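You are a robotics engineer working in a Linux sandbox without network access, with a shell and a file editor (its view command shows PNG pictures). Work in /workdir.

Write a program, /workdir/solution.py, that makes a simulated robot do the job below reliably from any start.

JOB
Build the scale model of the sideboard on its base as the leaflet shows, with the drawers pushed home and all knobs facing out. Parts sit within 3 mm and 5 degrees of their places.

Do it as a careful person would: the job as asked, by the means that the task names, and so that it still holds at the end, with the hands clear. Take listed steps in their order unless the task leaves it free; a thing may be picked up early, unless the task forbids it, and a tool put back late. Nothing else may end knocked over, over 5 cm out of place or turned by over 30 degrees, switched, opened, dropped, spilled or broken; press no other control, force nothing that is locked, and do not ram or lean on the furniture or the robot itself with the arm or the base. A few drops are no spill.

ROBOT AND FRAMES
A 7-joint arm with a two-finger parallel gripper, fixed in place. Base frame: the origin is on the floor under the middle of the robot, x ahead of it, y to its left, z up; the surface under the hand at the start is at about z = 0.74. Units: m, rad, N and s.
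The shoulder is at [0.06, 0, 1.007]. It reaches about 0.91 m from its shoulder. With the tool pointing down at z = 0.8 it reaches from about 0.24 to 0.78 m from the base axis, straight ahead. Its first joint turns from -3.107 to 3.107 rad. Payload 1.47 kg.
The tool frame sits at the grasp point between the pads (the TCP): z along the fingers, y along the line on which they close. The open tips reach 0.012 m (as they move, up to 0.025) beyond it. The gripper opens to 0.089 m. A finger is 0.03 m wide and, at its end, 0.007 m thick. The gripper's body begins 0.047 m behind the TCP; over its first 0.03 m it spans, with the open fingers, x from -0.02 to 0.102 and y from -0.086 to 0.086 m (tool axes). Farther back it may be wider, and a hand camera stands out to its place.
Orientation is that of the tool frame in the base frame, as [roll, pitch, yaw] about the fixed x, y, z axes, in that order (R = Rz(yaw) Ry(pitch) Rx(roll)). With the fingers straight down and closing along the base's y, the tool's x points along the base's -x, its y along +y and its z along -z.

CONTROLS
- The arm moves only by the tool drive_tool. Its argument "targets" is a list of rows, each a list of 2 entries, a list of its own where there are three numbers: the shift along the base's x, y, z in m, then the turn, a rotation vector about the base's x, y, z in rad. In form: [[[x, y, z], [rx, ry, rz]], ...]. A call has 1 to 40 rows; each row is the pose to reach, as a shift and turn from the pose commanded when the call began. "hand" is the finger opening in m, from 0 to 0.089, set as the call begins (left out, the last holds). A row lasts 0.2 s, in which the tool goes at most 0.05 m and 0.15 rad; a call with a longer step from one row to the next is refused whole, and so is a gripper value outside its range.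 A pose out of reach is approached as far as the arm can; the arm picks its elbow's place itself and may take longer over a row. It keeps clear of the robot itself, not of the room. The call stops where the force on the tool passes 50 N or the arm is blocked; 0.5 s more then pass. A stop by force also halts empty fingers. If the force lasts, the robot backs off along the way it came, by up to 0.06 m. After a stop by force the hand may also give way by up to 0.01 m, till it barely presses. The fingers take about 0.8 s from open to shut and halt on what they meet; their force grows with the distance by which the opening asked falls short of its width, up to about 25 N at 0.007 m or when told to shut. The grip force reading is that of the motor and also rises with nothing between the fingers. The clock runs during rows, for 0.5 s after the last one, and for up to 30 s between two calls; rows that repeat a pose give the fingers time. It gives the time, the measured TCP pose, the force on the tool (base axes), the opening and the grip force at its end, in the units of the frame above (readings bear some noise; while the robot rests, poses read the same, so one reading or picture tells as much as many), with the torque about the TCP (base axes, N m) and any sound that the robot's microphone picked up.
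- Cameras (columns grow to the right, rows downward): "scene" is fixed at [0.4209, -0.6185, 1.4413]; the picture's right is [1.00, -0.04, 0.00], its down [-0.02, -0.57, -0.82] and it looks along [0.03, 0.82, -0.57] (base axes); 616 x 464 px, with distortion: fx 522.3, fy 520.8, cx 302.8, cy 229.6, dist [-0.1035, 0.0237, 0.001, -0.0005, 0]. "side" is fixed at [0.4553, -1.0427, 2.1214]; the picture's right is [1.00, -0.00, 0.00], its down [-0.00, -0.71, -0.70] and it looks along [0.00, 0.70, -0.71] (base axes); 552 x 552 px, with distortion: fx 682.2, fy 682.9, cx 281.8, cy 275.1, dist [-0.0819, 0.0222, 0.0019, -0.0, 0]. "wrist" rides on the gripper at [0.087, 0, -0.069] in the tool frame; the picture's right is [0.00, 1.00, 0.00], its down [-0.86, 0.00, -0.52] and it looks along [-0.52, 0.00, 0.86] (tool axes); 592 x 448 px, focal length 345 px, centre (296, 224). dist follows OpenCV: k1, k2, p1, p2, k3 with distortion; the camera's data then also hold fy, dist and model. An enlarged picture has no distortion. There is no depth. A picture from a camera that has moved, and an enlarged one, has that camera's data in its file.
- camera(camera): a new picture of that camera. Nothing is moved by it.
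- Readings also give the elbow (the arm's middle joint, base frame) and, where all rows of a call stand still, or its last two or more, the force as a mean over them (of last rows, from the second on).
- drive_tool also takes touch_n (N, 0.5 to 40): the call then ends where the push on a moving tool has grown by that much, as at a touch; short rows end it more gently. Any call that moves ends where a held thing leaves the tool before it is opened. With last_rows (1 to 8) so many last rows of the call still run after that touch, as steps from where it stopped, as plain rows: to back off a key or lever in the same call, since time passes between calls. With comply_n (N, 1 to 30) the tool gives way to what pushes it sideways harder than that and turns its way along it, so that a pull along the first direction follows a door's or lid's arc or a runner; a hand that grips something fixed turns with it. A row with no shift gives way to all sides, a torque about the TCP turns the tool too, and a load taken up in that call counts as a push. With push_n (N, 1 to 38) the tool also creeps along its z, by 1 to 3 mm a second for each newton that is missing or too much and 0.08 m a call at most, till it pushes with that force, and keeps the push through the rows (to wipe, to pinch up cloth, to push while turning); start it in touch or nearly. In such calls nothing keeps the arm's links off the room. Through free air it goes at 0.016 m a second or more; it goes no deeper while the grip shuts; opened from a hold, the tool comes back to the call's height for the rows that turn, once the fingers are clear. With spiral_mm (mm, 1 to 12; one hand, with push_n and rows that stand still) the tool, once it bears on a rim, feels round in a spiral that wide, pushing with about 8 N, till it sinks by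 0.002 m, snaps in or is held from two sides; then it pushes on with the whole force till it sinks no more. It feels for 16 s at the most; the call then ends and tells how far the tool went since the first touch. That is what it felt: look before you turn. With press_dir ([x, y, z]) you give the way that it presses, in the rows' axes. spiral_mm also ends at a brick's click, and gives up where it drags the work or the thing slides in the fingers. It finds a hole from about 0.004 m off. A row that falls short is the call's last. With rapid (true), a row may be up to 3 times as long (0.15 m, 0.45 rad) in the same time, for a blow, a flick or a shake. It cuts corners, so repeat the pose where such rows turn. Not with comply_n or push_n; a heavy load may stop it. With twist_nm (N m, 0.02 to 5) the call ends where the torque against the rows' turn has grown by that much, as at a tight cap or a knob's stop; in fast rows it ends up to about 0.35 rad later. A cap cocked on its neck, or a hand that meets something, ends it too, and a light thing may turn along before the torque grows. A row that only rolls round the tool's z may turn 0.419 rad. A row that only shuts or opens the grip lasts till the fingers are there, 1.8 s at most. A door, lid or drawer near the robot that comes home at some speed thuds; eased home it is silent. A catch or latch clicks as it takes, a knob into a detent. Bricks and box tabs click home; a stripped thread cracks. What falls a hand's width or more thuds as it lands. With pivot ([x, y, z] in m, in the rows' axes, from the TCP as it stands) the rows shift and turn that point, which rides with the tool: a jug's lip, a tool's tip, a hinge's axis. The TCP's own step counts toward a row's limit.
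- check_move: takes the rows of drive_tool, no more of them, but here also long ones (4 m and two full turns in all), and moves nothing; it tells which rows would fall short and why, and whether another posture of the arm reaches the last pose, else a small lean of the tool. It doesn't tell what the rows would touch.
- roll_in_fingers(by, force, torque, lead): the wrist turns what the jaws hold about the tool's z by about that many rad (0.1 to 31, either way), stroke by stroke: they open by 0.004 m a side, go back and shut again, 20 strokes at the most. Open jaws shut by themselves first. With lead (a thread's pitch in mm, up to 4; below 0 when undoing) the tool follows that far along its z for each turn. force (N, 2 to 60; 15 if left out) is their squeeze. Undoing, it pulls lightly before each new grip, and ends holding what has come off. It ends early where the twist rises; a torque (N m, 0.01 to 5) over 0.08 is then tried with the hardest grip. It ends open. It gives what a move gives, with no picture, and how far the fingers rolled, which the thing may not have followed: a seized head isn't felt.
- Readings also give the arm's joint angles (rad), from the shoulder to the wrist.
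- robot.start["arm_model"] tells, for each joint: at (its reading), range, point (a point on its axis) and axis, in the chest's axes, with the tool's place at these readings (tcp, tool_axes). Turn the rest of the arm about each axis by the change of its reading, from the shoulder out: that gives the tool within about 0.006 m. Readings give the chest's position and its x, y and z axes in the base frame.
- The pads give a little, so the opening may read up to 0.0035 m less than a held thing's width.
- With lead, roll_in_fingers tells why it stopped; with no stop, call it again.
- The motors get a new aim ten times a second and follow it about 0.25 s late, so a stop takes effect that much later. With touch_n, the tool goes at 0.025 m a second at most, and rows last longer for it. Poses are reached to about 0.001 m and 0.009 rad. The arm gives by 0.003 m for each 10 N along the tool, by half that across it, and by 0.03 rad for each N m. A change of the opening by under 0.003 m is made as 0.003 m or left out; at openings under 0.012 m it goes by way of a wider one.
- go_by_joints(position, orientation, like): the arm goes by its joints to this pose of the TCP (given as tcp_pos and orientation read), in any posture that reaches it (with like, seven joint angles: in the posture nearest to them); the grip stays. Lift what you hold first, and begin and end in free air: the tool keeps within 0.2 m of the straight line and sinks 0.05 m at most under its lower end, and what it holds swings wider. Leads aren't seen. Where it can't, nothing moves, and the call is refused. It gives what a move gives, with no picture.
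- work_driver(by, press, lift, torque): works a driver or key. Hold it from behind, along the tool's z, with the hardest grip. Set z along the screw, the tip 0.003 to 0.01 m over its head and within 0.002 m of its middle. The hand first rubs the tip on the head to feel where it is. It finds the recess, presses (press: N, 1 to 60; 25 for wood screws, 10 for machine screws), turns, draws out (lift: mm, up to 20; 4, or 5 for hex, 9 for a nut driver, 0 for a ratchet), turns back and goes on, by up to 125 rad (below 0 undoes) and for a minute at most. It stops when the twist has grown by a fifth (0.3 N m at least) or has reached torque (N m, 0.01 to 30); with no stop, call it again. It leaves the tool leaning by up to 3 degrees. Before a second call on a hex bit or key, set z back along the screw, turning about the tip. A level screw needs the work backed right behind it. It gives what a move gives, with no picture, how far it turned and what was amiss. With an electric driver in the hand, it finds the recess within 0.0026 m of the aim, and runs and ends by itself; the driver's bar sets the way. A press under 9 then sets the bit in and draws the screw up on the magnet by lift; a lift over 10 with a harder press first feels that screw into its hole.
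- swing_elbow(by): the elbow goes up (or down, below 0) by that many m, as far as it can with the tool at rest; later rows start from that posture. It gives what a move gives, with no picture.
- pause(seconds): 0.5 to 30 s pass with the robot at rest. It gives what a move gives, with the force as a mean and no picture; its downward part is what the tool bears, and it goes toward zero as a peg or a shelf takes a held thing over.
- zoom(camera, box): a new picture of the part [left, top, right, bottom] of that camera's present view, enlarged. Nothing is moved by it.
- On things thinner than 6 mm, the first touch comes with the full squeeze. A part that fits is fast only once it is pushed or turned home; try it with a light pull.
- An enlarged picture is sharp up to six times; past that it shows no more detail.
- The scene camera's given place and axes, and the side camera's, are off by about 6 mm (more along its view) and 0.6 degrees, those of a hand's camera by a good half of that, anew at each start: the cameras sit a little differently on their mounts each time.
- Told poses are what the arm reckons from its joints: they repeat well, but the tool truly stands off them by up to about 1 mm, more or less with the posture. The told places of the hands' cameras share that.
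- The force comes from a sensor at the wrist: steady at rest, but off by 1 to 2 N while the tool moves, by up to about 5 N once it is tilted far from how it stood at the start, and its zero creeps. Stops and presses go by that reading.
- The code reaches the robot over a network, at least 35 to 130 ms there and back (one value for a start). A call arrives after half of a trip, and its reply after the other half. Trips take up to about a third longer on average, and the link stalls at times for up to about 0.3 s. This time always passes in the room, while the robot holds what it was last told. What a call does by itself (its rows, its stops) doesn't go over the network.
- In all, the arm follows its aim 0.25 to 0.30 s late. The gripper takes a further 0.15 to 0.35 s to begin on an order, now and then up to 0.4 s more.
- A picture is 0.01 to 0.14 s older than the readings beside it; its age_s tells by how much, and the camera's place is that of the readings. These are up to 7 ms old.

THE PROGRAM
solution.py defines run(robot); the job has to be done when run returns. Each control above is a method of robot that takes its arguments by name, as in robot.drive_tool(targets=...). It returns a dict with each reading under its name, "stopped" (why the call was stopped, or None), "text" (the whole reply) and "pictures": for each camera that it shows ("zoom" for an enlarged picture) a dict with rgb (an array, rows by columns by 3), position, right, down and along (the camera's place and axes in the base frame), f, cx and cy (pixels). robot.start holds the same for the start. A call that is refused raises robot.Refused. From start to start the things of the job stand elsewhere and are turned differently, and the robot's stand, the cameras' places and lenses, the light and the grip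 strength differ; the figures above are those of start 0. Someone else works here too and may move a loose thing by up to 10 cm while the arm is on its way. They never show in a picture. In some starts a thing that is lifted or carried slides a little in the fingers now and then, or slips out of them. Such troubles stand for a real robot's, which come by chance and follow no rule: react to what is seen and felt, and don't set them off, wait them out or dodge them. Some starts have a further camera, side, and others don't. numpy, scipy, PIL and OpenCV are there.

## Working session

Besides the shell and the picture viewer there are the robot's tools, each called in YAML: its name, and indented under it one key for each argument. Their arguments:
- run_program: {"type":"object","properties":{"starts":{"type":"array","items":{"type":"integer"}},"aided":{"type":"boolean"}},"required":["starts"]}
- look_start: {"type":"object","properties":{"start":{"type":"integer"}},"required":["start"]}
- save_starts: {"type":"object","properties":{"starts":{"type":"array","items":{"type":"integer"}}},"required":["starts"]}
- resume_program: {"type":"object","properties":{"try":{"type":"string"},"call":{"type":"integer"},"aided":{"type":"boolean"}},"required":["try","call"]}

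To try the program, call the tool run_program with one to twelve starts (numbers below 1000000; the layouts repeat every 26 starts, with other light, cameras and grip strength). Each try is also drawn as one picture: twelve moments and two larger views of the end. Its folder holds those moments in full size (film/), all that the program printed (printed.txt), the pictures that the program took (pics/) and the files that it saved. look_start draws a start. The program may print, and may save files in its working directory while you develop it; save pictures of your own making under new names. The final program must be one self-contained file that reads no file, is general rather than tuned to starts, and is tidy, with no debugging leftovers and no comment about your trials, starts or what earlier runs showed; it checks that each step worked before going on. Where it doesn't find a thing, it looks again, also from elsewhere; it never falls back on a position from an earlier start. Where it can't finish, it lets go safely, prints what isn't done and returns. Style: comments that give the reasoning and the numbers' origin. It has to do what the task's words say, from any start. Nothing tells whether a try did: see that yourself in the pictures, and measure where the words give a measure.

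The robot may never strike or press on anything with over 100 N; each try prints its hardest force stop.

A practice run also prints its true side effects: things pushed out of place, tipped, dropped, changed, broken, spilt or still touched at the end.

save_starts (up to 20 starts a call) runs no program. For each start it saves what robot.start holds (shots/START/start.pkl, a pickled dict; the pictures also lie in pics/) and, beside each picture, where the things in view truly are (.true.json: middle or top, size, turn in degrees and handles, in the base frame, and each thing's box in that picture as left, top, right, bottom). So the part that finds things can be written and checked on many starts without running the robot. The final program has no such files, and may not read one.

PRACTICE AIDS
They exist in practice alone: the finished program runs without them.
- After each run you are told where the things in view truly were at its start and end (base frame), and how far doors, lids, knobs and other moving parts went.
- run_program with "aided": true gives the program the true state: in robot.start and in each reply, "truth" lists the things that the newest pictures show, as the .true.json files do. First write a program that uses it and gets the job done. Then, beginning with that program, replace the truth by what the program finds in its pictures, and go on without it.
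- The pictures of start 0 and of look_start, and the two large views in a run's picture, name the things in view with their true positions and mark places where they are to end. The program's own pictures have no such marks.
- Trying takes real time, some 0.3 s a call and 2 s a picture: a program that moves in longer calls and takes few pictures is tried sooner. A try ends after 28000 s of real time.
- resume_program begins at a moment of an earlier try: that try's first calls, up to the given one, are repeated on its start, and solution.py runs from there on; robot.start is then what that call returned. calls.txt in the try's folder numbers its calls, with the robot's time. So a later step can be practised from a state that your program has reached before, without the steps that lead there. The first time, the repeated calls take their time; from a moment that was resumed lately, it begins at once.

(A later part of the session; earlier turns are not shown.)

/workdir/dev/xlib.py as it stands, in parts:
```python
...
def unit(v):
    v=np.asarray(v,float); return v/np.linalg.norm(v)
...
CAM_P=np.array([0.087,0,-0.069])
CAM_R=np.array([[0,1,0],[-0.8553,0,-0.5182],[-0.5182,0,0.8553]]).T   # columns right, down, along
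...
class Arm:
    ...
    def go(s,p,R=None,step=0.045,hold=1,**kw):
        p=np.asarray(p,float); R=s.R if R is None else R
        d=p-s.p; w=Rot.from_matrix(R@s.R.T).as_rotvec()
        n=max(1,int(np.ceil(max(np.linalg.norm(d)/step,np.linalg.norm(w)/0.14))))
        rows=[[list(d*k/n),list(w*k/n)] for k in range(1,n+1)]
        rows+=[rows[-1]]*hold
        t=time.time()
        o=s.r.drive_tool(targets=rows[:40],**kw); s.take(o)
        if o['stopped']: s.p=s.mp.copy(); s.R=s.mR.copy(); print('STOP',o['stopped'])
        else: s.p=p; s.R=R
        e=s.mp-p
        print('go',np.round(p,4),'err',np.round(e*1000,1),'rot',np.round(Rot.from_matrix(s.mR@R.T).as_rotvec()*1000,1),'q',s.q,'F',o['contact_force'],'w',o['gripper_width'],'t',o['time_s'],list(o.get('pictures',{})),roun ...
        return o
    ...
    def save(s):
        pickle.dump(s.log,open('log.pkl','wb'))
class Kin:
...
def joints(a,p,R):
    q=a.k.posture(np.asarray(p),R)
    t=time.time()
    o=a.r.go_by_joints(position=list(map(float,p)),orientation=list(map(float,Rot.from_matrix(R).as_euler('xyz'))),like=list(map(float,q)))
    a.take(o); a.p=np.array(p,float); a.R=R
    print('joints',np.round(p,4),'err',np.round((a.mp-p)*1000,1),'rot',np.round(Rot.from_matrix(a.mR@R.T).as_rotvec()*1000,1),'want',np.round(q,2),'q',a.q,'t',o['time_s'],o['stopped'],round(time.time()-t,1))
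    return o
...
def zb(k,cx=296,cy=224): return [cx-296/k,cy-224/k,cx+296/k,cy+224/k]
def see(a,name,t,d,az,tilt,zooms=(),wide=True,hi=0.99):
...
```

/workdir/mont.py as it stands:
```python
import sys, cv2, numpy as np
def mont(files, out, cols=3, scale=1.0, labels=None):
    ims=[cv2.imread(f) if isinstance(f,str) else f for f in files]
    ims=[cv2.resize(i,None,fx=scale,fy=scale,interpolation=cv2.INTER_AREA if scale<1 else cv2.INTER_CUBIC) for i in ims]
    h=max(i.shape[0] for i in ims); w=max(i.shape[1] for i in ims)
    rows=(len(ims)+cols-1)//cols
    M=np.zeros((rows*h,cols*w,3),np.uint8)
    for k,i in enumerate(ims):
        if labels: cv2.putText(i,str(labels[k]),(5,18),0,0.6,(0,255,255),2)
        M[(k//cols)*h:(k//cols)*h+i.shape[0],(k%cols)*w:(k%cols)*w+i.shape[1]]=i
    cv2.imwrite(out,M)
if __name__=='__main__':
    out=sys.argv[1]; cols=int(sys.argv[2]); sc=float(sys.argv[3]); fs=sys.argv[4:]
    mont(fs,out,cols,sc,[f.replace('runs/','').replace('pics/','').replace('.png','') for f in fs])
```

View /workdir/v/b.png

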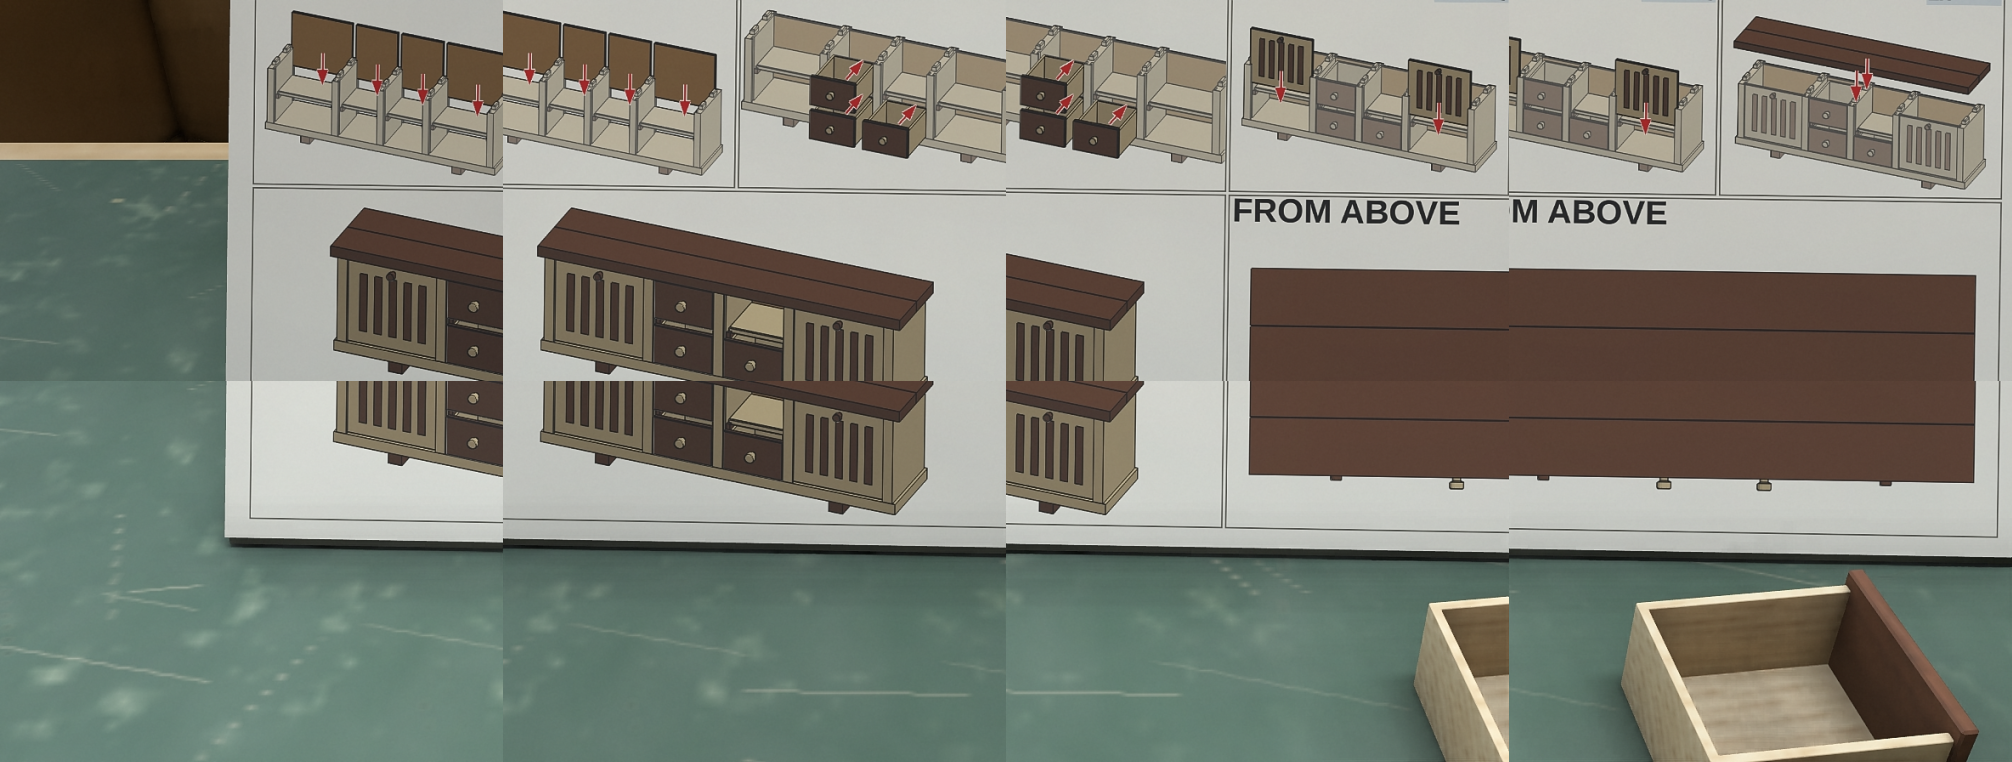

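```bash
cd /workdir; python3 - <<'EOF'
import pickle,json,numpy as np,cv2
from scipy.spatial.transform import Rotation as Rot
from mont import mont
np.set_printoptions(precision=4,suppress=True,linewidth=200)
ims=[]
for s in range(13):
    d=pickle.load(open(f'shots/{s}/start.pkl','rb'))
    w=d['pictures']['wrist']; R=Rot.from_euler('xyz',d['orientation']).as_matrix()
    t=json.load(open(f'shots/{s}/pics/000_side.true.json'))
    print(s,R.T@(w['position']-d['tcp_pos']),R.T@w['along'],R.T@w['right'],w['f'],w['cx'],sorted({tuple(x['foot_top_z']) for x in t['things']}))
    ims.append(np.ascontiguousarray(w['rgb'][:,:,::-1]))
mont(ims[:12],'v/a.png',4,0.8,list(range(12)))
EOF
```

```text
0 [ 0.0863 -0.0011 -0.0694] [-0.5182  0.001   0.8553] [ 0.0014  1.     -0.0004] 344.8 296.0 [(0.74, 0.781), (0.748, 0.837), (0.748, 0.852), (0.758, 0.764)]
1 [ 0.0857 -0.0003 -0.0695] [-0.5165  0.0005  0.8563] [ 0.0007  1.     -0.    ] 344.8 296.0 [(0.74, 0.781), (0.748, 0.837), (0.748, 0.852), (0.758, 0.764)]
2 [ 0.0863  0.0006 -0.0697] [-0.5164  0.      0.8564] [0.0006 1.     0.0002] 344.8 296.0 [(0.74, 0.781), (0.748, 0.837), (0.748, 0.852), (0.758, 0.764)]
3 [ 0.0876 -0.0001 -0.0695] [-0.5162 -0.0002  0.8565] [0.0006 1.     0.0006] 344.8 296.0 [(0.74, 0.781), (0.748, 0.837), (0.748, 0.852), (0.758, 0.764)]
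4 [ 0.0857  0.0003 -0.0692] [-0.5162 -0.0013  0.8565] [-0.0007  1.      0.0012] 344.8 296.0 [(0.74, 0.781), (0.748, 0.837), (0.748, 0.852), (0.758, 0.764)]
5 [ 0.0859 -0.0004 -0.0694] [-0.5177 -0.0004  0.8555] [-0.0013  1.     -0.0004] 344.8 296.0 [(0.74, 0.781), (0.748, 0.837), (0.748, 0.852), (0.758, 0.764)]
6 [ 0.0874 -0.0006 -0.0697] [-0.5167  0.0008  0.8561] [-0.0013  1.     -0.0018] 344.8 296.0 [(0.74, 0.781), (0.748, 0.837), (0.748, 0.852), (0.758, 0.764)]
7 [ 0.0875  0.0007 -0.0696] [-0.5169  0.0003  0.8561] [ 0.0002  1.     -0.0002] 344.8 296.0 [(0.74, 0.781), (0.748, 0.837), (0.748, 0.852), (0.758, 0.764)]
8 [ 0.0858  0.0004 -0.0698] [-0.5176  0.0001  0.8557] [ 0.0001  1.     -0.0001] 344.8 296.0 [(0.74, 0.781), (0.748, 0.837), (0.748, 0.852), (0.758, 0.764)]
9 [ 0.0854  0.0001 -0.0694] [-0.5175  0.0003  0.8557] [ 0.0002  1.     -0.0002] 344.8 296.0 [(0.74, 0.781), (0.748, 0.837), (0.748, 0.852), (0.758, 0.764)]
10 [ 0.0868 -0.0009 -0.0695] [-0.5178  0.001   0.8555] [0.0025 1.     0.0003] 344.8 296.0 [(0.74, 0.781), (0.748, 0.837), (0.748, 0.852), (0.758, 0.764)]
11 [ 0.0861  0.0013 -0.0695] [-0.5175  0.0001  0.8556] [ 0.      1.     -0.0002] 344.8 296.0 [(0.74, 0.781), (0.748, 0.837), (0.748, 0.852), (0.758, 0.764)]
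12 [ 0.0871 -0.     -0.0693] [-0.5168  0.0011  0.8561] [ 0.0017  1.     -0.0003] 344.8 296.0 [(0.74, 0.781), (0.748, 0.837), (0.748, 0.852), (0.758, 0.764)]
```

View /workdir/v/a.png

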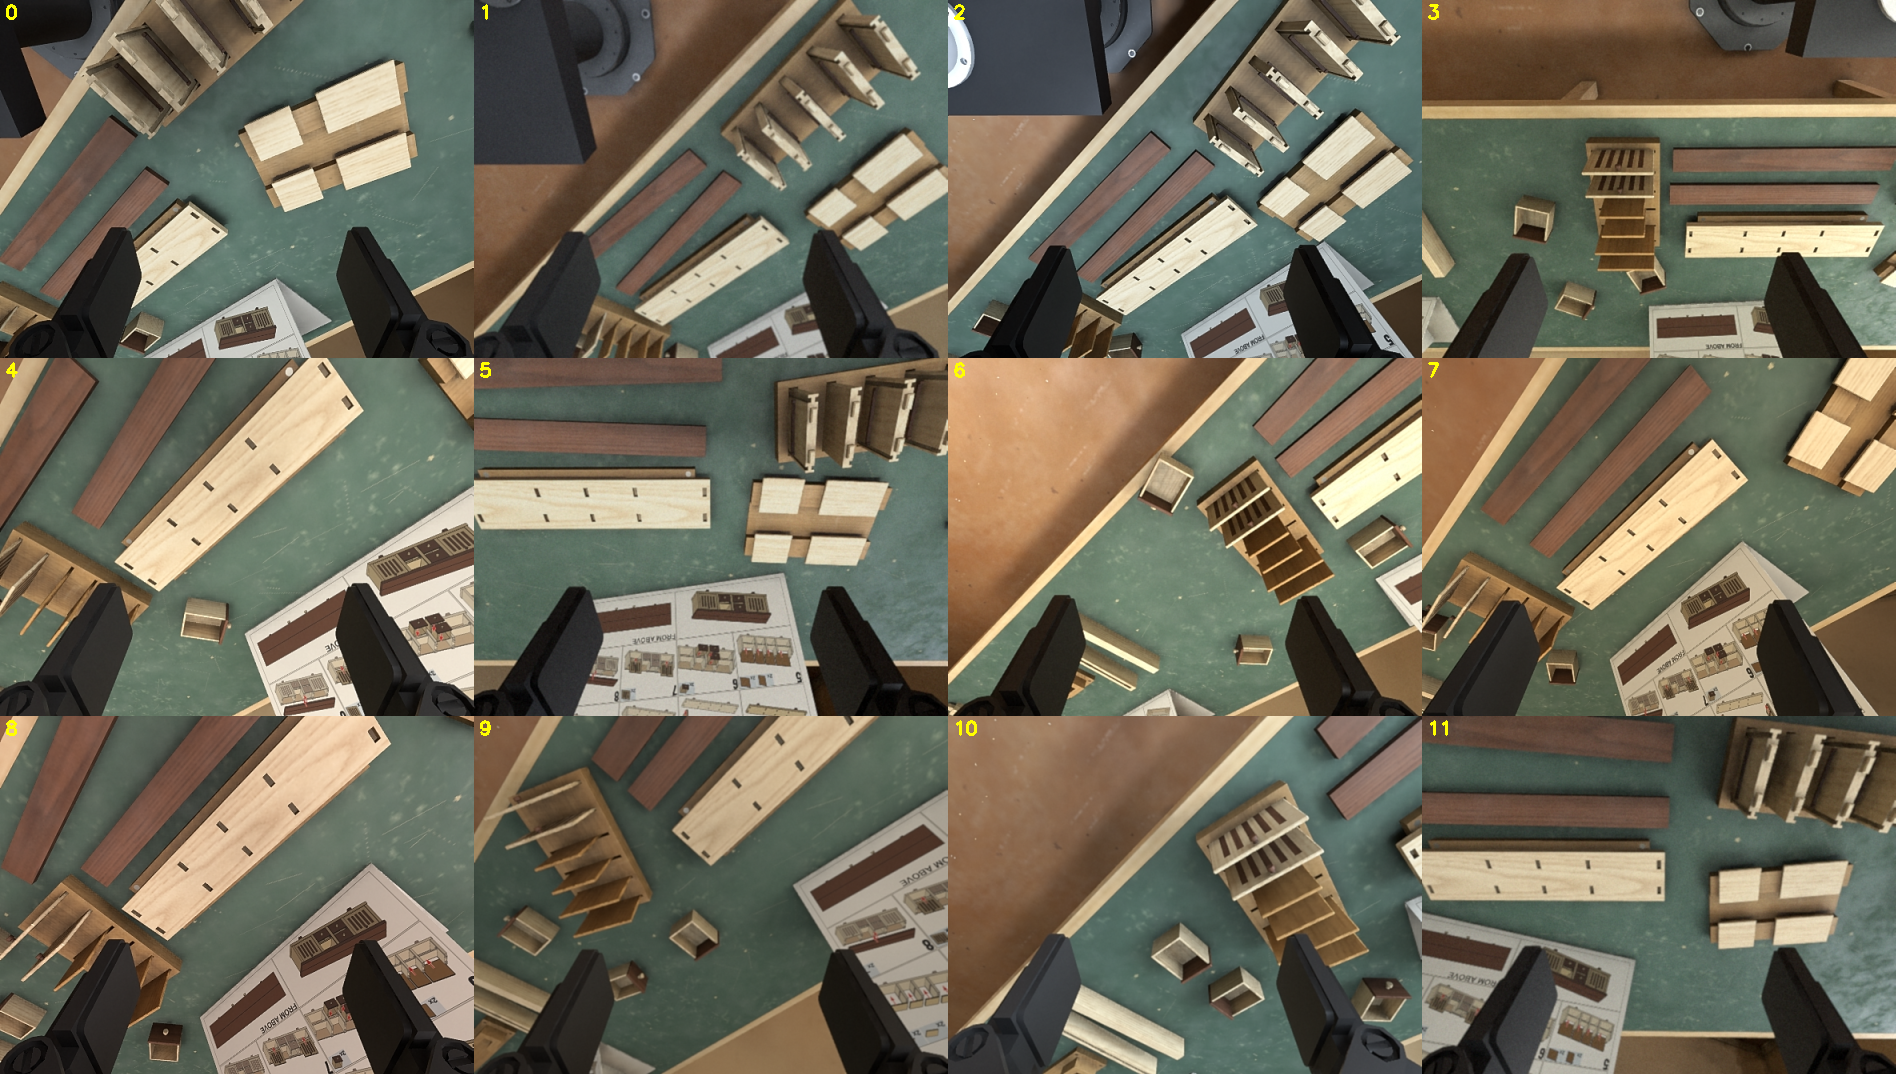

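```bash
cd /workdir; cat > dev/cal1.py <<'EOF'
import pickle,json,numpy as np,cv2,sys
from scipy.spatial.transform import Rotation as Rot
from scipy.optimize import least_squares
np.set_printoptions(precision=4,suppress=True,linewidth=200)
L=pickle.load(open('runs/004_start0/log.pkl','rb'))
for n,w,p,R,q in L[0:1]+L[13::2]:
    print(n,R.T@(w['position']-p),R.T@w['along'],R.T@w['right'])
def cam(w):
    R=np.c_[w['right'],w['down'],w['along']]; u,_,vt=np.linalg.svd(R); return w['position'],u@vt
obs=[]
for k,(n,w,p,R,q) in enumerate(L[13:]):
    g=cv2.cvtColor(w['rgb'],cv2.COLOR_RGB2GRAY).astype(np.float32)
    c,Rc=cam(w)
    bh=cv2.morphologyEx(g,cv2.MORPH_CLOSE,np.ones((31,31)))
    m=((g<0.72*bh)&(bh>190)).astype(np.uint8)
    nn,lab,st,ce=cv2.connectedComponentsWithStats(m)
    for i in range(1,nn):
        d=Rc@np.array([(ce[i,0]+.5-w['cx'])/w['f'],(ce[i,1]+.5-w['cy'])/w['f'],1]); t=(0.776-c[2])/d[2]; P=c+t*d
        ar=st[i,4]*(t/w['f'])**2*1e6
        if 55<ar<130 and st[i,0]>2 and st[i,1]>2 and st[i,0]+st[i,2]<590 and st[i,1]+st[i,3]<446: obs.append((k,ce[i]+.5,P,ar))
P=np.array([o[2] for o in obs]); 
u=np.array([1,-1,0])/2**.5; v=np.array([1,1,0])/2**.5
c0=np.array([0.38,0.33,0.776])
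print(len(obs)); 
print(np.round(np.c_[(P-c0)@u,(P-c0)@v][:30]*1000,1).tolist())
pickle.dump(obs,open('dev/obs.pkl','wb'))
EOF
python3 dev/cal1.py
```

```text
leaf [ 0.087  -0.0011 -0.0695] [-0.5192  0.0004  0.8547] [0.002  1.     0.0006]
base [ 0.0867  0.0007 -0.0697] [-0.5152  0.0019  0.8571] [ 0.002  1.    -0.001]
base [ 0.086  -0.0004 -0.0703] [-0.5174  0.0023  0.8558] [ 0.0015  1.0001 -0.0018]
base [ 0.0877  0.0002 -0.0691] [-0.5177 -0.0014  0.8556] [0.0003 1.     0.0019]
base [ 0.0868 -0.001  -0.0694] [-0.5193  0.0004  0.8546] [0.0012 1.     0.0003]
base [ 0.0865  0.001  -0.0694] [-0.5154  0.0017  0.8569] [ 0.0015  1.     -0.001 ]
base [ 0.0859  0.0001 -0.0695] [-0.5175  0.0013  0.8557] [ 0.0007  1.     -0.0012]
base [ 0.0877  0.0002 -0.0697] [-0.5167  0.0011  0.8561] [ 0.0015  1.     -0.0004]
base [ 0.0871 -0.0007 -0.0695] [-0.518  -0.0012  0.8554] [0.0011 1.     0.002 ]
126
[[-151.6, 52.0], [-53.3, 52.6], [16.3, 52.3], [86.0, 52.6], [184.6, 53.0], [-151.8, 11.2], [-53.1, 11.7], [16.4, 12.0], [85.8, 12.4], [185.1, 12.5], [-53.3, 52.2], [16.1, 52.6], [85.8, 52.9], [-53.3, 11.7], [16.4, 12.1], [85.8, 12.2], [-153.4, 12.4], [-153.4, 52.7], [-54.9, 12.4], [-54.9, 53.4], [24.1, 218.0], [14.8, 12.8], [14.8, 53.4], [89.9, 210.8], [84.6, 53.4], [86.6, 237.9], [177.4, 125.0], [183.2, 13.3], [183.1, 54.3], [-54.8, 12.6]]
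```

```bash
cd /workdir; cat > dev/cal2.py <<'EOF'
import pickle,json,numpy as np,cv2,sys
from scipy.spatial.transform import Rotation as Rot
from scipy.optimize import least_squares
sys.path.insert(0,'dev'); from xlib import *
np.set_printoptions(precision=4,suppress=True,linewidth=200)
L=pickle.load(open('runs/004_start0/log.pkl','rb'))[13:]
obs=pickle.load(open('dev/obs.pkl','rb'))
def cam(w):
    R=np.c_[w['right'],w['down'],w['along']]; u,_,vt=np.linalg.svd(R); return w['position'],u@vt
u=np.array([1,-1,0])/2**.5; v=np.array([1,1,0])/2**.5
c0=np.array([0.38,0.33,0.776])
S=np.array([c0+u*(a+16)/1e3+v*(b+32)/1e3 for a in (-168.3,-69.5,0,69.5,168.3) for b in (-20.3,20.3)])
O=[]
for k,px,P,ar in obs:
    d=np.linalg.norm(S-P,axis=1)
    if d.min()<0.006: O.append((k,px,d.argmin()))
print(len(O))
for mode in 'ab':
    def res(x):
        X=Rot.from_rotvec(x[3:6]).as_matrix(); pts=x[7:].reshape(-1,3); r=[]
        for k,px,j in O:
            n,w,p,R,q=L[k]
            if mode=='a': c,Rc=cam(w)
            else: c,Rc=p+R@CAM_P,R@CAM_R
            c=c+Rc@x[:3]; Rc=Rc@X
            y=Rc.T@(pts[j]-c); f=w['f']*(1+x[6])
            r.append((y[:2]/y[2]-(px-[w['cx'],w['cy']])/f)*y[2]*1000)
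        return np.r_[np.concatenate(r),x[6]*FW]
    for FW in (1e4,1):
        s=least_squares(res,np.r_[np.zeros(7),S.ravel()],loss='soft_l1',f_scale=0.2)
        r=res(s.x)[:-1].reshape(-1,2)
        print(mode,'rms',r.std(),'t',s.x[:3]*1000,'r',s.x[3:6]*1000,'f',s.x[6])
        pts=s.x[7:].reshape(-1,3); m=pts.mean(0); ax=unit(pts[8]+pts[9]-pts[0]-pts[1]); 
        print(m,np.degrees(np.arctan2(ax[1],ax[0])),np.round((pts-m)@ax*1000,2),np.round((pts-m)@np.cross([0,0,1],ax)*1000,2),np.round((pts-m)[:,2]*1000,2))
        ks=np.array([o[0] for o in O]); print([np.round(r[ks==k].mean(0),2).tolist() for k in range(0,16,1)])
EOF
python3 dev/cal2.py
```

```text
105
a rms 0.12950855000530007 t [-0.628   0.7433 70.767 ] r [ 2.1803 -1.8701  1.6231] f 6.957538274937006e-08
[0.4058 0.339  0.773 ] -44.90638827788977 [-130.26 -130.22  -53.86  -53.82    0.     -0.02   53.87   53.87  130.19  130.23] [-15.77  15.74 -15.67  15.72 -15.69  15.67 -15.64  15.66 -15.79  15.76] [-0.34 -0.21 -0.05  0.13 -0.05  0.09  0.04  0.22  0.17 -0.  ]
[[-0.01, 0.04], [0.06, 0.05], [0.22, -0.01], [0.17, -0.04], [-0.09, 0.01], [-0.07, -0.02], [0.05, -0.02], [0.05, -0.04], [0.02, 0.08], [-0.01, 0.13], [-0.19, 0.0], [-0.07, -0.03], [-0.06, 0.0], [0.02, 0.01], [-0.01, -0.09], [-0.03, -0.05]]
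a rms 0.12899704363425632 t [-0.6518  0.6937 67.5603] r [ 1.9461 -1.7897  1.882 ] f 0.004142818177820815
[0.4061 0.3391 0.773 ] -44.9222391777302 [-131.6  -131.56  -54.38  -54.35    0.01   -0.01   54.42   54.42  131.51  131.54] [-15.94  15.92 -15.83  15.87 -15.86  15.82 -15.8   15.82 -15.94  15.93] [-0.43 -0.3  -0.02  0.15 -0.01  0.13  0.06  0.22  0.18  0.01]
[[-0.01, 0.04], [0.06, 0.06], [0.22, -0.02], [0.17, -0.04], [-0.09, 0.0], [-0.07, -0.02], [0.05, -0.02], [0.05, -0.04], [0.01, 0.06], [-0.01, 0.13], [-0.2, 0.02], [-0.07, -0.03], [-0.07, 0.01], [0.01, 0.01], [-0.01, -0.09], [-0.03, -0.05]]
b rms 0.2195551256915898 t [-0.4528  0.8222 49.5906] r [ 2.1074 -1.9893  0.6309] f 2.1519151211624692e-07
[0.4071 0.3405 0.7725] -44.93166460338568 [-142.19 -142.19  -58.86  -58.76    0.02    0.05   58.8    58.85  142.12  142.16] [-17.15  17.16 -17.12  17.16 -17.13  17.1  -17.14  17.11 -17.23  17.24] [-0.01 -0.11 -0.02  0.17 -0.06  0.05  0.1   0.15  0.   -0.28]
[[-0.0, -0.13], [0.07, -0.11], [0.05, -0.03], [0.01, 0.04], [-0.12, 0.4], [-0.1, 0.36], [-0.11, -0.08], [-0.11, -0.1], [0.14, 0.0], [0.11, 0.03], [-0.11, -0.16], [-0.02, -0.16], [0.56, 0.06], [0.6, 0.06], [-0.17, 0.02], [-0.2, 0.07]]
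b rms 0.2111904074418505 t [-0.6758  0.5569 34.4147] r [ 1.0072 -1.2467  0.649 ] f 0.014027340817390339
[0.4084 0.341  0.7722] -44.93197618061972 [-148.89 -148.98  -61.57  -61.48    0.03    0.05   61.54   61.63  148.81  148.86] [-18.    18.03 -17.93  17.96 -17.93  17.87 -17.95  17.91 -18.03  18.07] [-0.23 -0.4   0.07  0.2   0.05  0.17  0.17  0.16  0.05 -0.24]
[[-0.01, -0.12], [0.08, -0.1], [0.04, -0.05], [-0.0, 0.04], [-0.12, 0.35], [-0.09, 0.36], [-0.09, -0.06], [-0.09, -0.08], [0.12, -0.04], [0.11, 0.03], [-0.11, -0.07], [0.0, -0.15], [0.51, 0.08], [0.59, 0.06], [-0.16, 0.01], [-0.18, 0.06]]
```

```bash
cd /workdir/dev; sed -i "s/^        print('go'/        if VERB: print('go'/; s/^    print('joints'/    if VERB: print('joints'/; 1a VERB=False" xlib.py; cat > e1.py <<'EOF'
def run(robot):
    a=Arm(robot); a.k=Kin(robot.start)
    B=np.array([0.4135,0.341,0.773]); u=np.array([1,-1,0])/2**.5
    for az,t,d in [(45,0,.5),(45,0,.2),(135,0,.45),(-45,30,.18),(135,30,.2),(45,30,.42)]:
        see(a,'base',B,d,az,t,[zb(2)],wide=False)
    see(a,'mort',B+u*0.168,.17,45,0,[zb(2),zb(5,296,224+42)],wide=False)
    see(a,'baseside',B+u*0.14,.25,250,55,[zb(2)],wide=False)
    W=np.array([0.089,0.406,0.85])
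    see(a,'wtop',W,.17,40,0,[zb(3)],wide=False)
    see(a,'wtop',W,.17,40,25,[zb(3)],wide=False)
    see(a,'wside',W+[0,0,-.045],.25,-50,60,[zb(2.2),zb(5,296+35,224+55),zb(5,296+35,224)],wide=False)
    W2=np.array([0.059,0.441,0.85])
    see(a,'etop',W2,.17,40,0,[zb(3)],wide=False)
    see(a,'wfront',W2+[0,0,-.04],.28,40,60,[zb(2.2)],wide=False)
    S=np.array([0.171,0.632,0.76])
    see(a,'stop',S,.3,25,0,[zb(2)],wide=False)
    see(a,'sside',S,.3,-65,60,[zb(2.5)],wide=False)
    see(a,'sside',S,.3,115,50,[zb(2.5)],wide=False)
    K=np.array([0.58,0.088,0.83])
    see(a,'ktop',K,.3,-47,0,[zb(2)],wide=False)
    K2=np.array([0.511,0.025,0.80])
    see(a,'door',K2,.24,223,50,[zb(2.5)],wide=False)
    see(a,'kside',K2+[.02,.02,0],.25,-47,55,[zb(2.5)],wide=False)
    Dd=np.array([0.705,-0.038,0.76])
    see(a,'dtop',Dd,.2,-101,0,[zb(2.5)],wide=False)
    see(a,'dside',Dd,.2,-101,55,[zb(2.5)],wide=False)
    see(a,'dside',Dd,.2,-55,45,[zb(2.5)],wide=False)
    a.save()
EOF
cat xlib.py e1.py > ../solution.py
```

```text
(no output)
```

run_program:
  starts: [0]
  aided: true

```text
start 0: the program ran to its end; ended at 99 s after 77 calls; force stops 0; side effects: none; picture: runs/005_start0/film.png
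truly, at the start (base frame, m): model end middle [-0.001, 0.512, 0.8], turned -50.0 degrees; model divider middle [-0.03, 0.547, 0.8], turned -50.0 degrees; model divider middle [0.029, 0.476, 0.8], turned -50.0 degrees; model divider middle [0.089, 0.406, 0.8], turned -50.0 degrees; model end middle [0.059, 0.441, 0.8], turned 130.0 degrees; wide model shelf middle [0.105, 0.662, 0.761], turned -65.0 degrees; wide model backboard middle [0.622, 0.127, 0.793], turned -47.0 degrees; narrow model shelf middle [0.151, 0.563, 0.761], turned -65.0 degrees; narrow model backboard middle [0.566, 0.076, 0.793], turned -47.0 degrees; narrow model shelf middle [0.238, 0.603, 0.761], turned -65.0 degrees; narrow model backboard middle [0.594, 0.101, 0.793], turned -47.0 degrees; wide model shelf middle [0.192, 0.702, 0.761], turned -65.0 degrees; wide model backboard middle [0.65, 0.153, 0.793], turned -47.0 degrees; model drawer middle [0.705, -0.038, 0.76], turned -101.0 degrees; model drawer middle [0.824, 0.173, 0.76], turned 14.0 degrees; model drawer middle [0.609, 0.307, 0.76], turned 51.0 degrees
truly, at the end (base frame, m): model end middle [-0.001, 0.512, 0.8], turned -50.0 degrees; model divider middle [-0.03, 0.547, 0.8], turned -50.0 degrees; model divider middle [0.029, 0.476, 0.8], turned -50.0 degrees; model divider middle [0.089, 0.406, 0.8], turned -50.0 degrees; model end middle [0.059, 0.441, 0.8], turned 130.0 degrees; wide model shelf middle [0.105, 0.662, 0.761], turned -65.0 degrees; wide model backboard middle [0.622, 0.127, 0.793], turned -47.0 degrees; narrow model shelf middle [0.151, 0.563, 0.761], turned -65.0 degrees; narrow model backboard middle [0.566, 0.076, 0.793], turned -47.0 degrees; narrow model shelf middle [0.238, 0.603, 0.761],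 turned -65.0 degrees; narrow model backboard middle [0.594, 0.101, 0.793], turned -47.0 degrees; wide model shelf middle [0.192, 0.702, 0.761], turned -65.0 degrees; wide model backboard middle [0.65, 0.153, 0.793], turned -47.0 degrees; model drawer middle [0.705, -0.038, 0.76], turned -101.0 degrees; model drawer middle [0.824, 0.173, 0.76], turned 14.0 degrees; model drawer middle [0.609, 0.307, 0.76], turned 51.0 degrees
FAILED sside 'NoneType' object is not iterable
FAILED dside 'NoneType' object is not iterable
```

```bash
cd /workdir; python3 - <<'EOF'
import pickle,cv2,numpy as np
from mont import mont
L=pickle.load(open('runs/005_start0/log.pkl','rb'))
ims=[np.ascontiguousarray(l[1]['rgb'][:,:,::-1]) for l in L]
lab=[f'{i} {l[0]}' for i,l in enumerate(L)]
mont(ims[6:15],'v/a.png',3,1,lab[6:15])
mont(ims[15:],'v/b.png',3,1,lab[15:])
EOF
```

```text
(no output)
```

View /workdir/v/a.png

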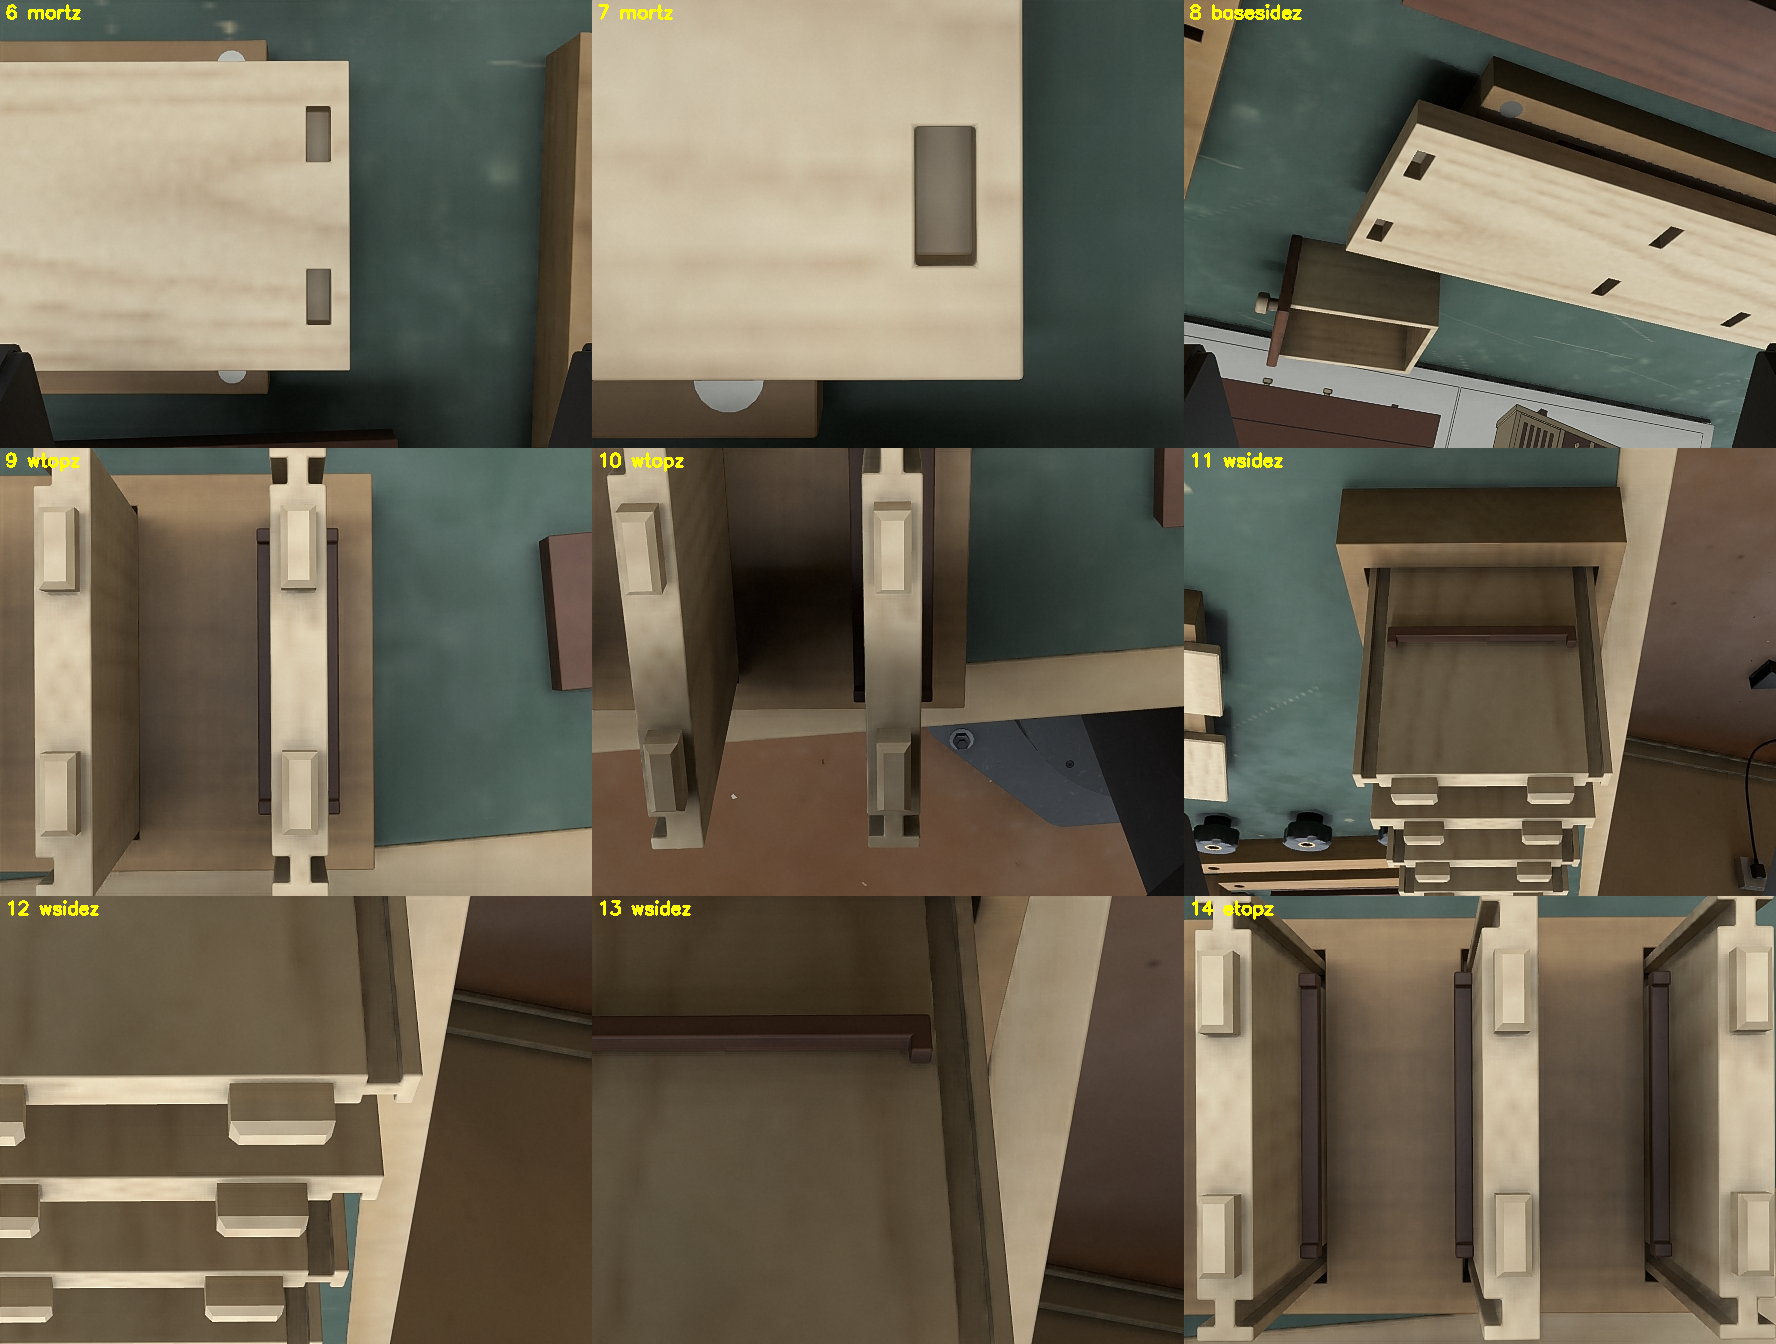

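View /workdir/v/b.png

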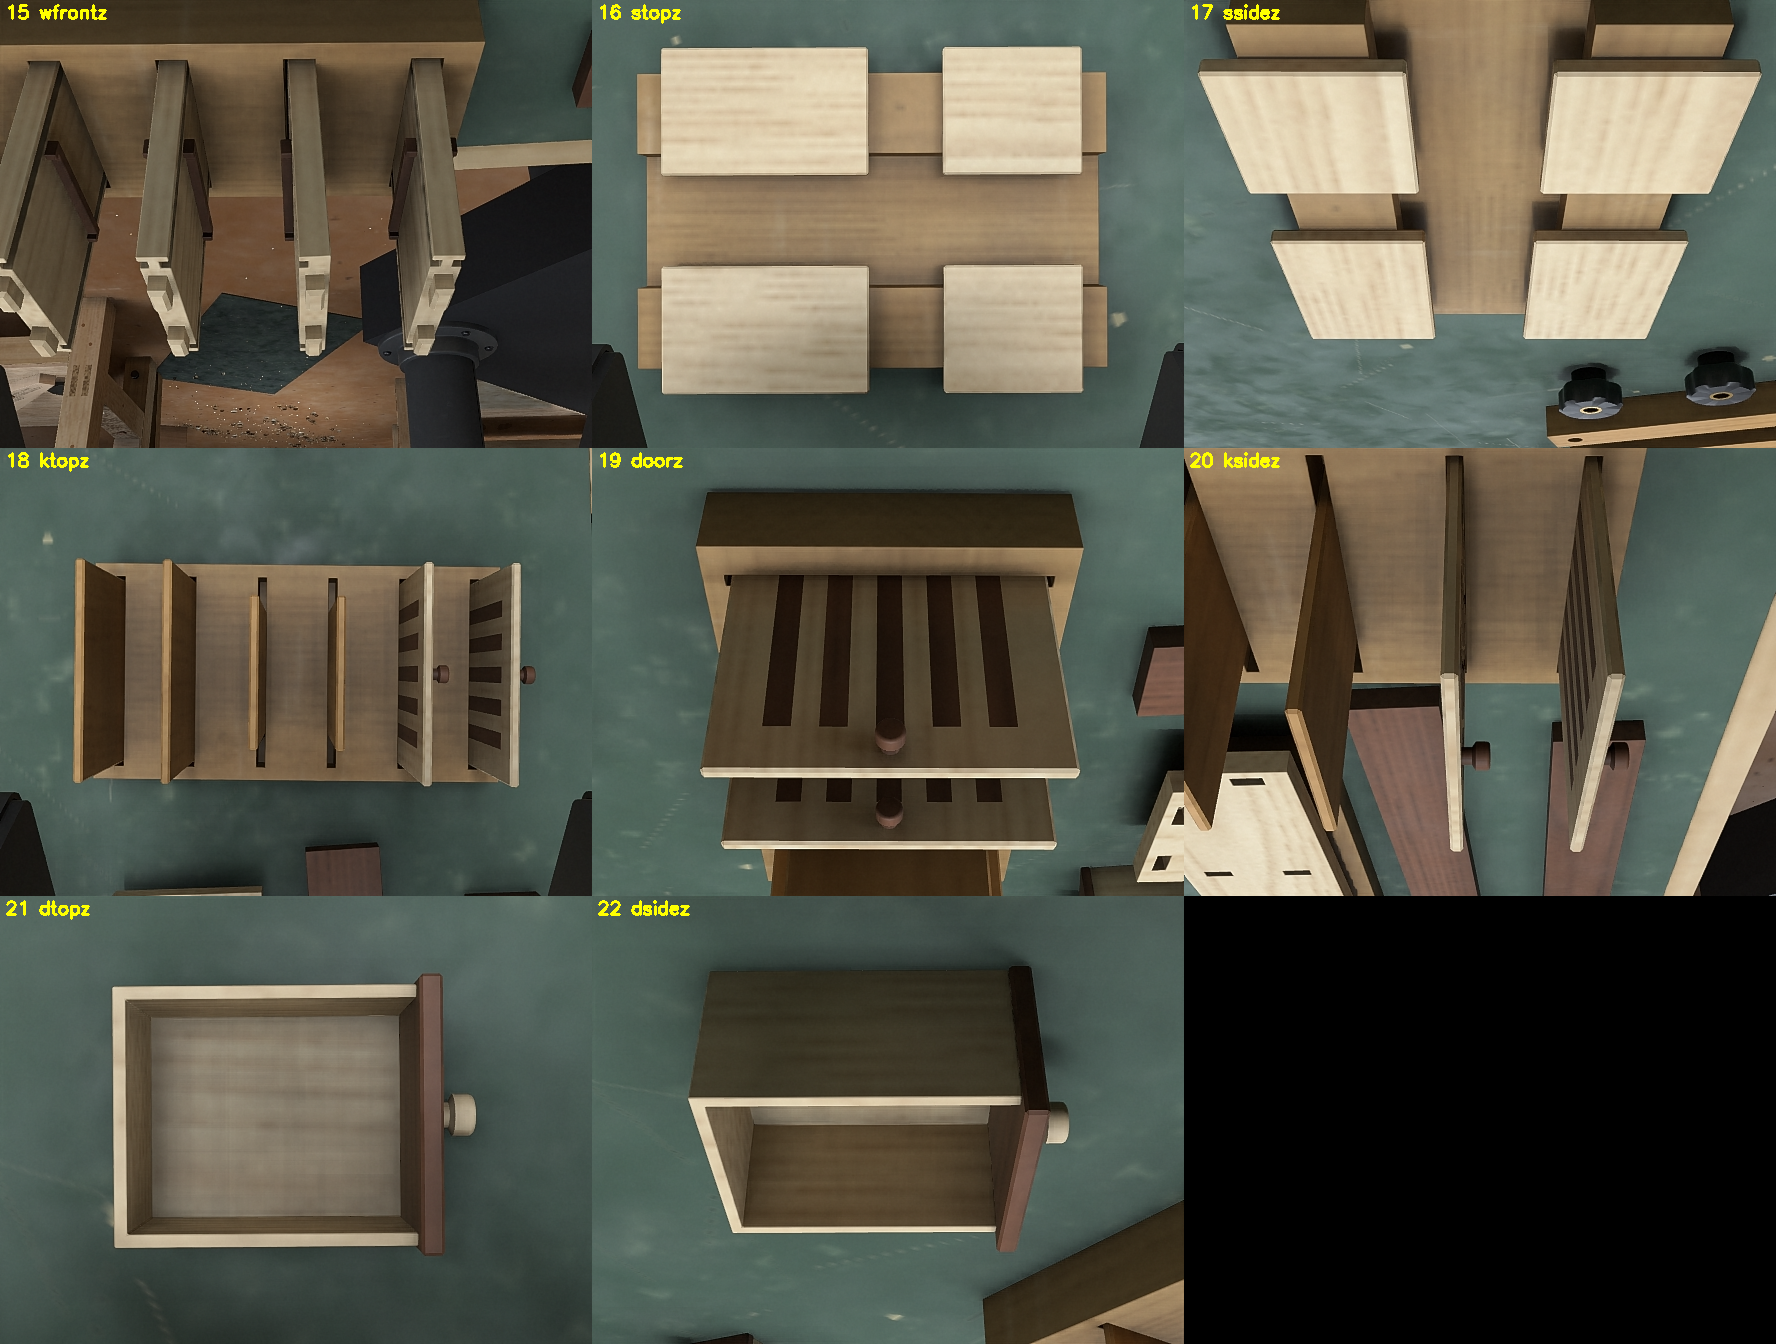

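```bash
cd /workdir; cat > dev/cal3.py <<'EOF'
import pickle,json,numpy as np,cv2,sys
from scipy.spatial.transform import Rotation as Rot
from scipy.optimize import least_squares
sys.path.insert(0,'dev'); from xlib import *
np.set_printoptions(precision=4,suppress=True,linewidth=200)
L=pickle.load(open('runs/004_start0/log.pkl','rb'))[13:]+pickle.load(open('runs/005_start0/log.pkl','rb'))[:9]
def cam(w):
    R=np.c_[w['right'],w['down'],w['along']]; u,_,vt=np.linalg.svd(R); return w['position'],u@vt
u=np.array([1,-1,0])/2**.5; v=np.array([1,1,0])/2**.5
c0=np.array([0.38,0.33,0.776])
S=np.array([c0+u*(a+16)/1e3+v*(b+32)/1e3 for a in (-168.3,-69.5,0,69.5,168.3) for b in (-20.3,20.3)])
O=[]
for k,(n,w,p,R,q) in enumerate(L):
    if w['f']<400: continue
    g=cv2.cvtColor(w['rgb'],cv2.COLOR_RGB2GRAY).astype(np.float32)
    c,Rc=cam(w)
    bh=cv2.morphologyEx(g,cv2.MORPH_CLOSE,np.ones((41,41)))
    m=((g<0.75*bh)&(bh>170)).astype(np.uint8)
    nn,lab,st,ce=cv2.connectedComponentsWithStats(m)
    for i in range(1,nn):
        d=Rc@np.array([(ce[i,0]+.5-w['cx'])/w['f'],(ce[i,1]+.5-w['cy'])/w['f'],1]); t=(0.776-c[2])/d[2]; P=c+t*d
        ar=st[i,4]*(t/w['f'])**2*1e6
        d=np.linalg.norm(S-P,axis=1)
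        if 55<ar<130 and d.min()<0.007 and st[i,0]>2 and st[i,1]>2 and st[i,0]+st[i,2]<590 and st[i,1]+st[i,3]<446: O.append((k,ce[i]+.5,d.argmin()))
print(len(O))
def res(x):
    X=Rot.from_rotvec(x[3:6]).as_matrix(); pts=x[7:].reshape(-1,3); r=[]
    for k,px,j in O:
        n,w,p,R,q=L[k]
        c,Rc=cam(w)
        c=c+Rc@x[:3]; Rc=Rc@X
        y=Rc.T@(pts[j]-c); f=w['f']*(1+x[6])
        r.append((y[:2]/y[2]-(px-[w['cx'],w['cy']])/f)*y[2]*1000)
    return np.r_[np.concatenate(r),x[6]*FW]
for FW in (1,1e4):
    s=least_squares(res,np.r_[np.zeros(7),S.ravel()],loss='soft_l1',f_scale=0.2)
    r=res(s.x)[:-1].reshape(-1,2)
    print('rms',r.std(),'t',s.x[:3]*1000,'r',s.x[3:6]*1000,'f',s.x[6])
    pts=s.x[7:].reshape(-1,3); m=pts.mean(0); ax=unit(pts[8]+pts[9]-pts[0]-pts[1]); 
    print(m,np.degrees(np.arctan2(ax[1],ax[0])),np.round((pts-m)@ax*1000,2),np.round((pts-m)@np.cross([0,0,1],ax)*1000,2),np.round((pts-m)[:,2]*1000,2))
    ks=np.array([o[0] for o in O]); print([np.round(r[ks==k].mean(0),2).tolist() for k in sorted(set(ks))])
np.save('dev/X0.npy',s.x[:6])
EOF
python3 dev/cal3.py
```

```text
84
rms 0.19431579058530243 t [-0.7465  0.3584 -6.4784] r [ 0.2201 -2.1131  5.3069] f 0.0019853458918341134
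[0.4144 0.3423 0.7716] -45.071255083867655 [-173.85 -174.07  -71.85  -71.83    0.08    0.06   71.95   72.    173.69  173.81] [-20.81  21.12 -21.05  20.9  -21.1   20.93 -21.12  20.81 -20.88  21.19] [-0.13  0.08  0.13  0.05  0.08  0.03  0.18  0.22  0.57 -1.19]
[[0.15, 0.07], [-0.12, -0.0], [0.02, 0.0], [0.15, 0.07], [-0.01, 0.19], [-0.05, -0.1], [-0.15, -0.12], [-0.11, -0.02], [0.17, 0.02], [0.05, 0.02], [0.03, -0.18], [-0.22, 0.08], [0.06, -0.15], [-0.29, 0.13], [0.04, 0.02]]
rms 0.1951058211945242 t [-0.7401  0.3522 -6.0739] r [ 0.2149 -2.1271  5.4323] f 1.8737563210778278e-07
[0.4144 0.3423 0.7717] -45.07979898824274 [-174.02 -174.23  -71.87  -71.84    0.12    0.09   72.03   72.08  173.81  173.83] [-20.85  21.15 -21.06  20.92 -21.11  20.95 -21.13  20.83 -20.85  21.15] [-0.22 -0.    0.04 -0.03  0.   -0.04  0.12  0.15  0.66 -0.67]
[[0.14, 0.08], [-0.13, -0.0], [0.03, 0.01], [0.15, 0.07], [-0.02, 0.19], [-0.06, -0.12], [-0.15, -0.13], [-0.1, -0.02], [0.17, 0.01], [0.06, 0.01], [0.04, -0.16], [-0.24, 0.1], [0.07, -0.13], [-0.29, 0.12], [0.09, 0.01]]
```

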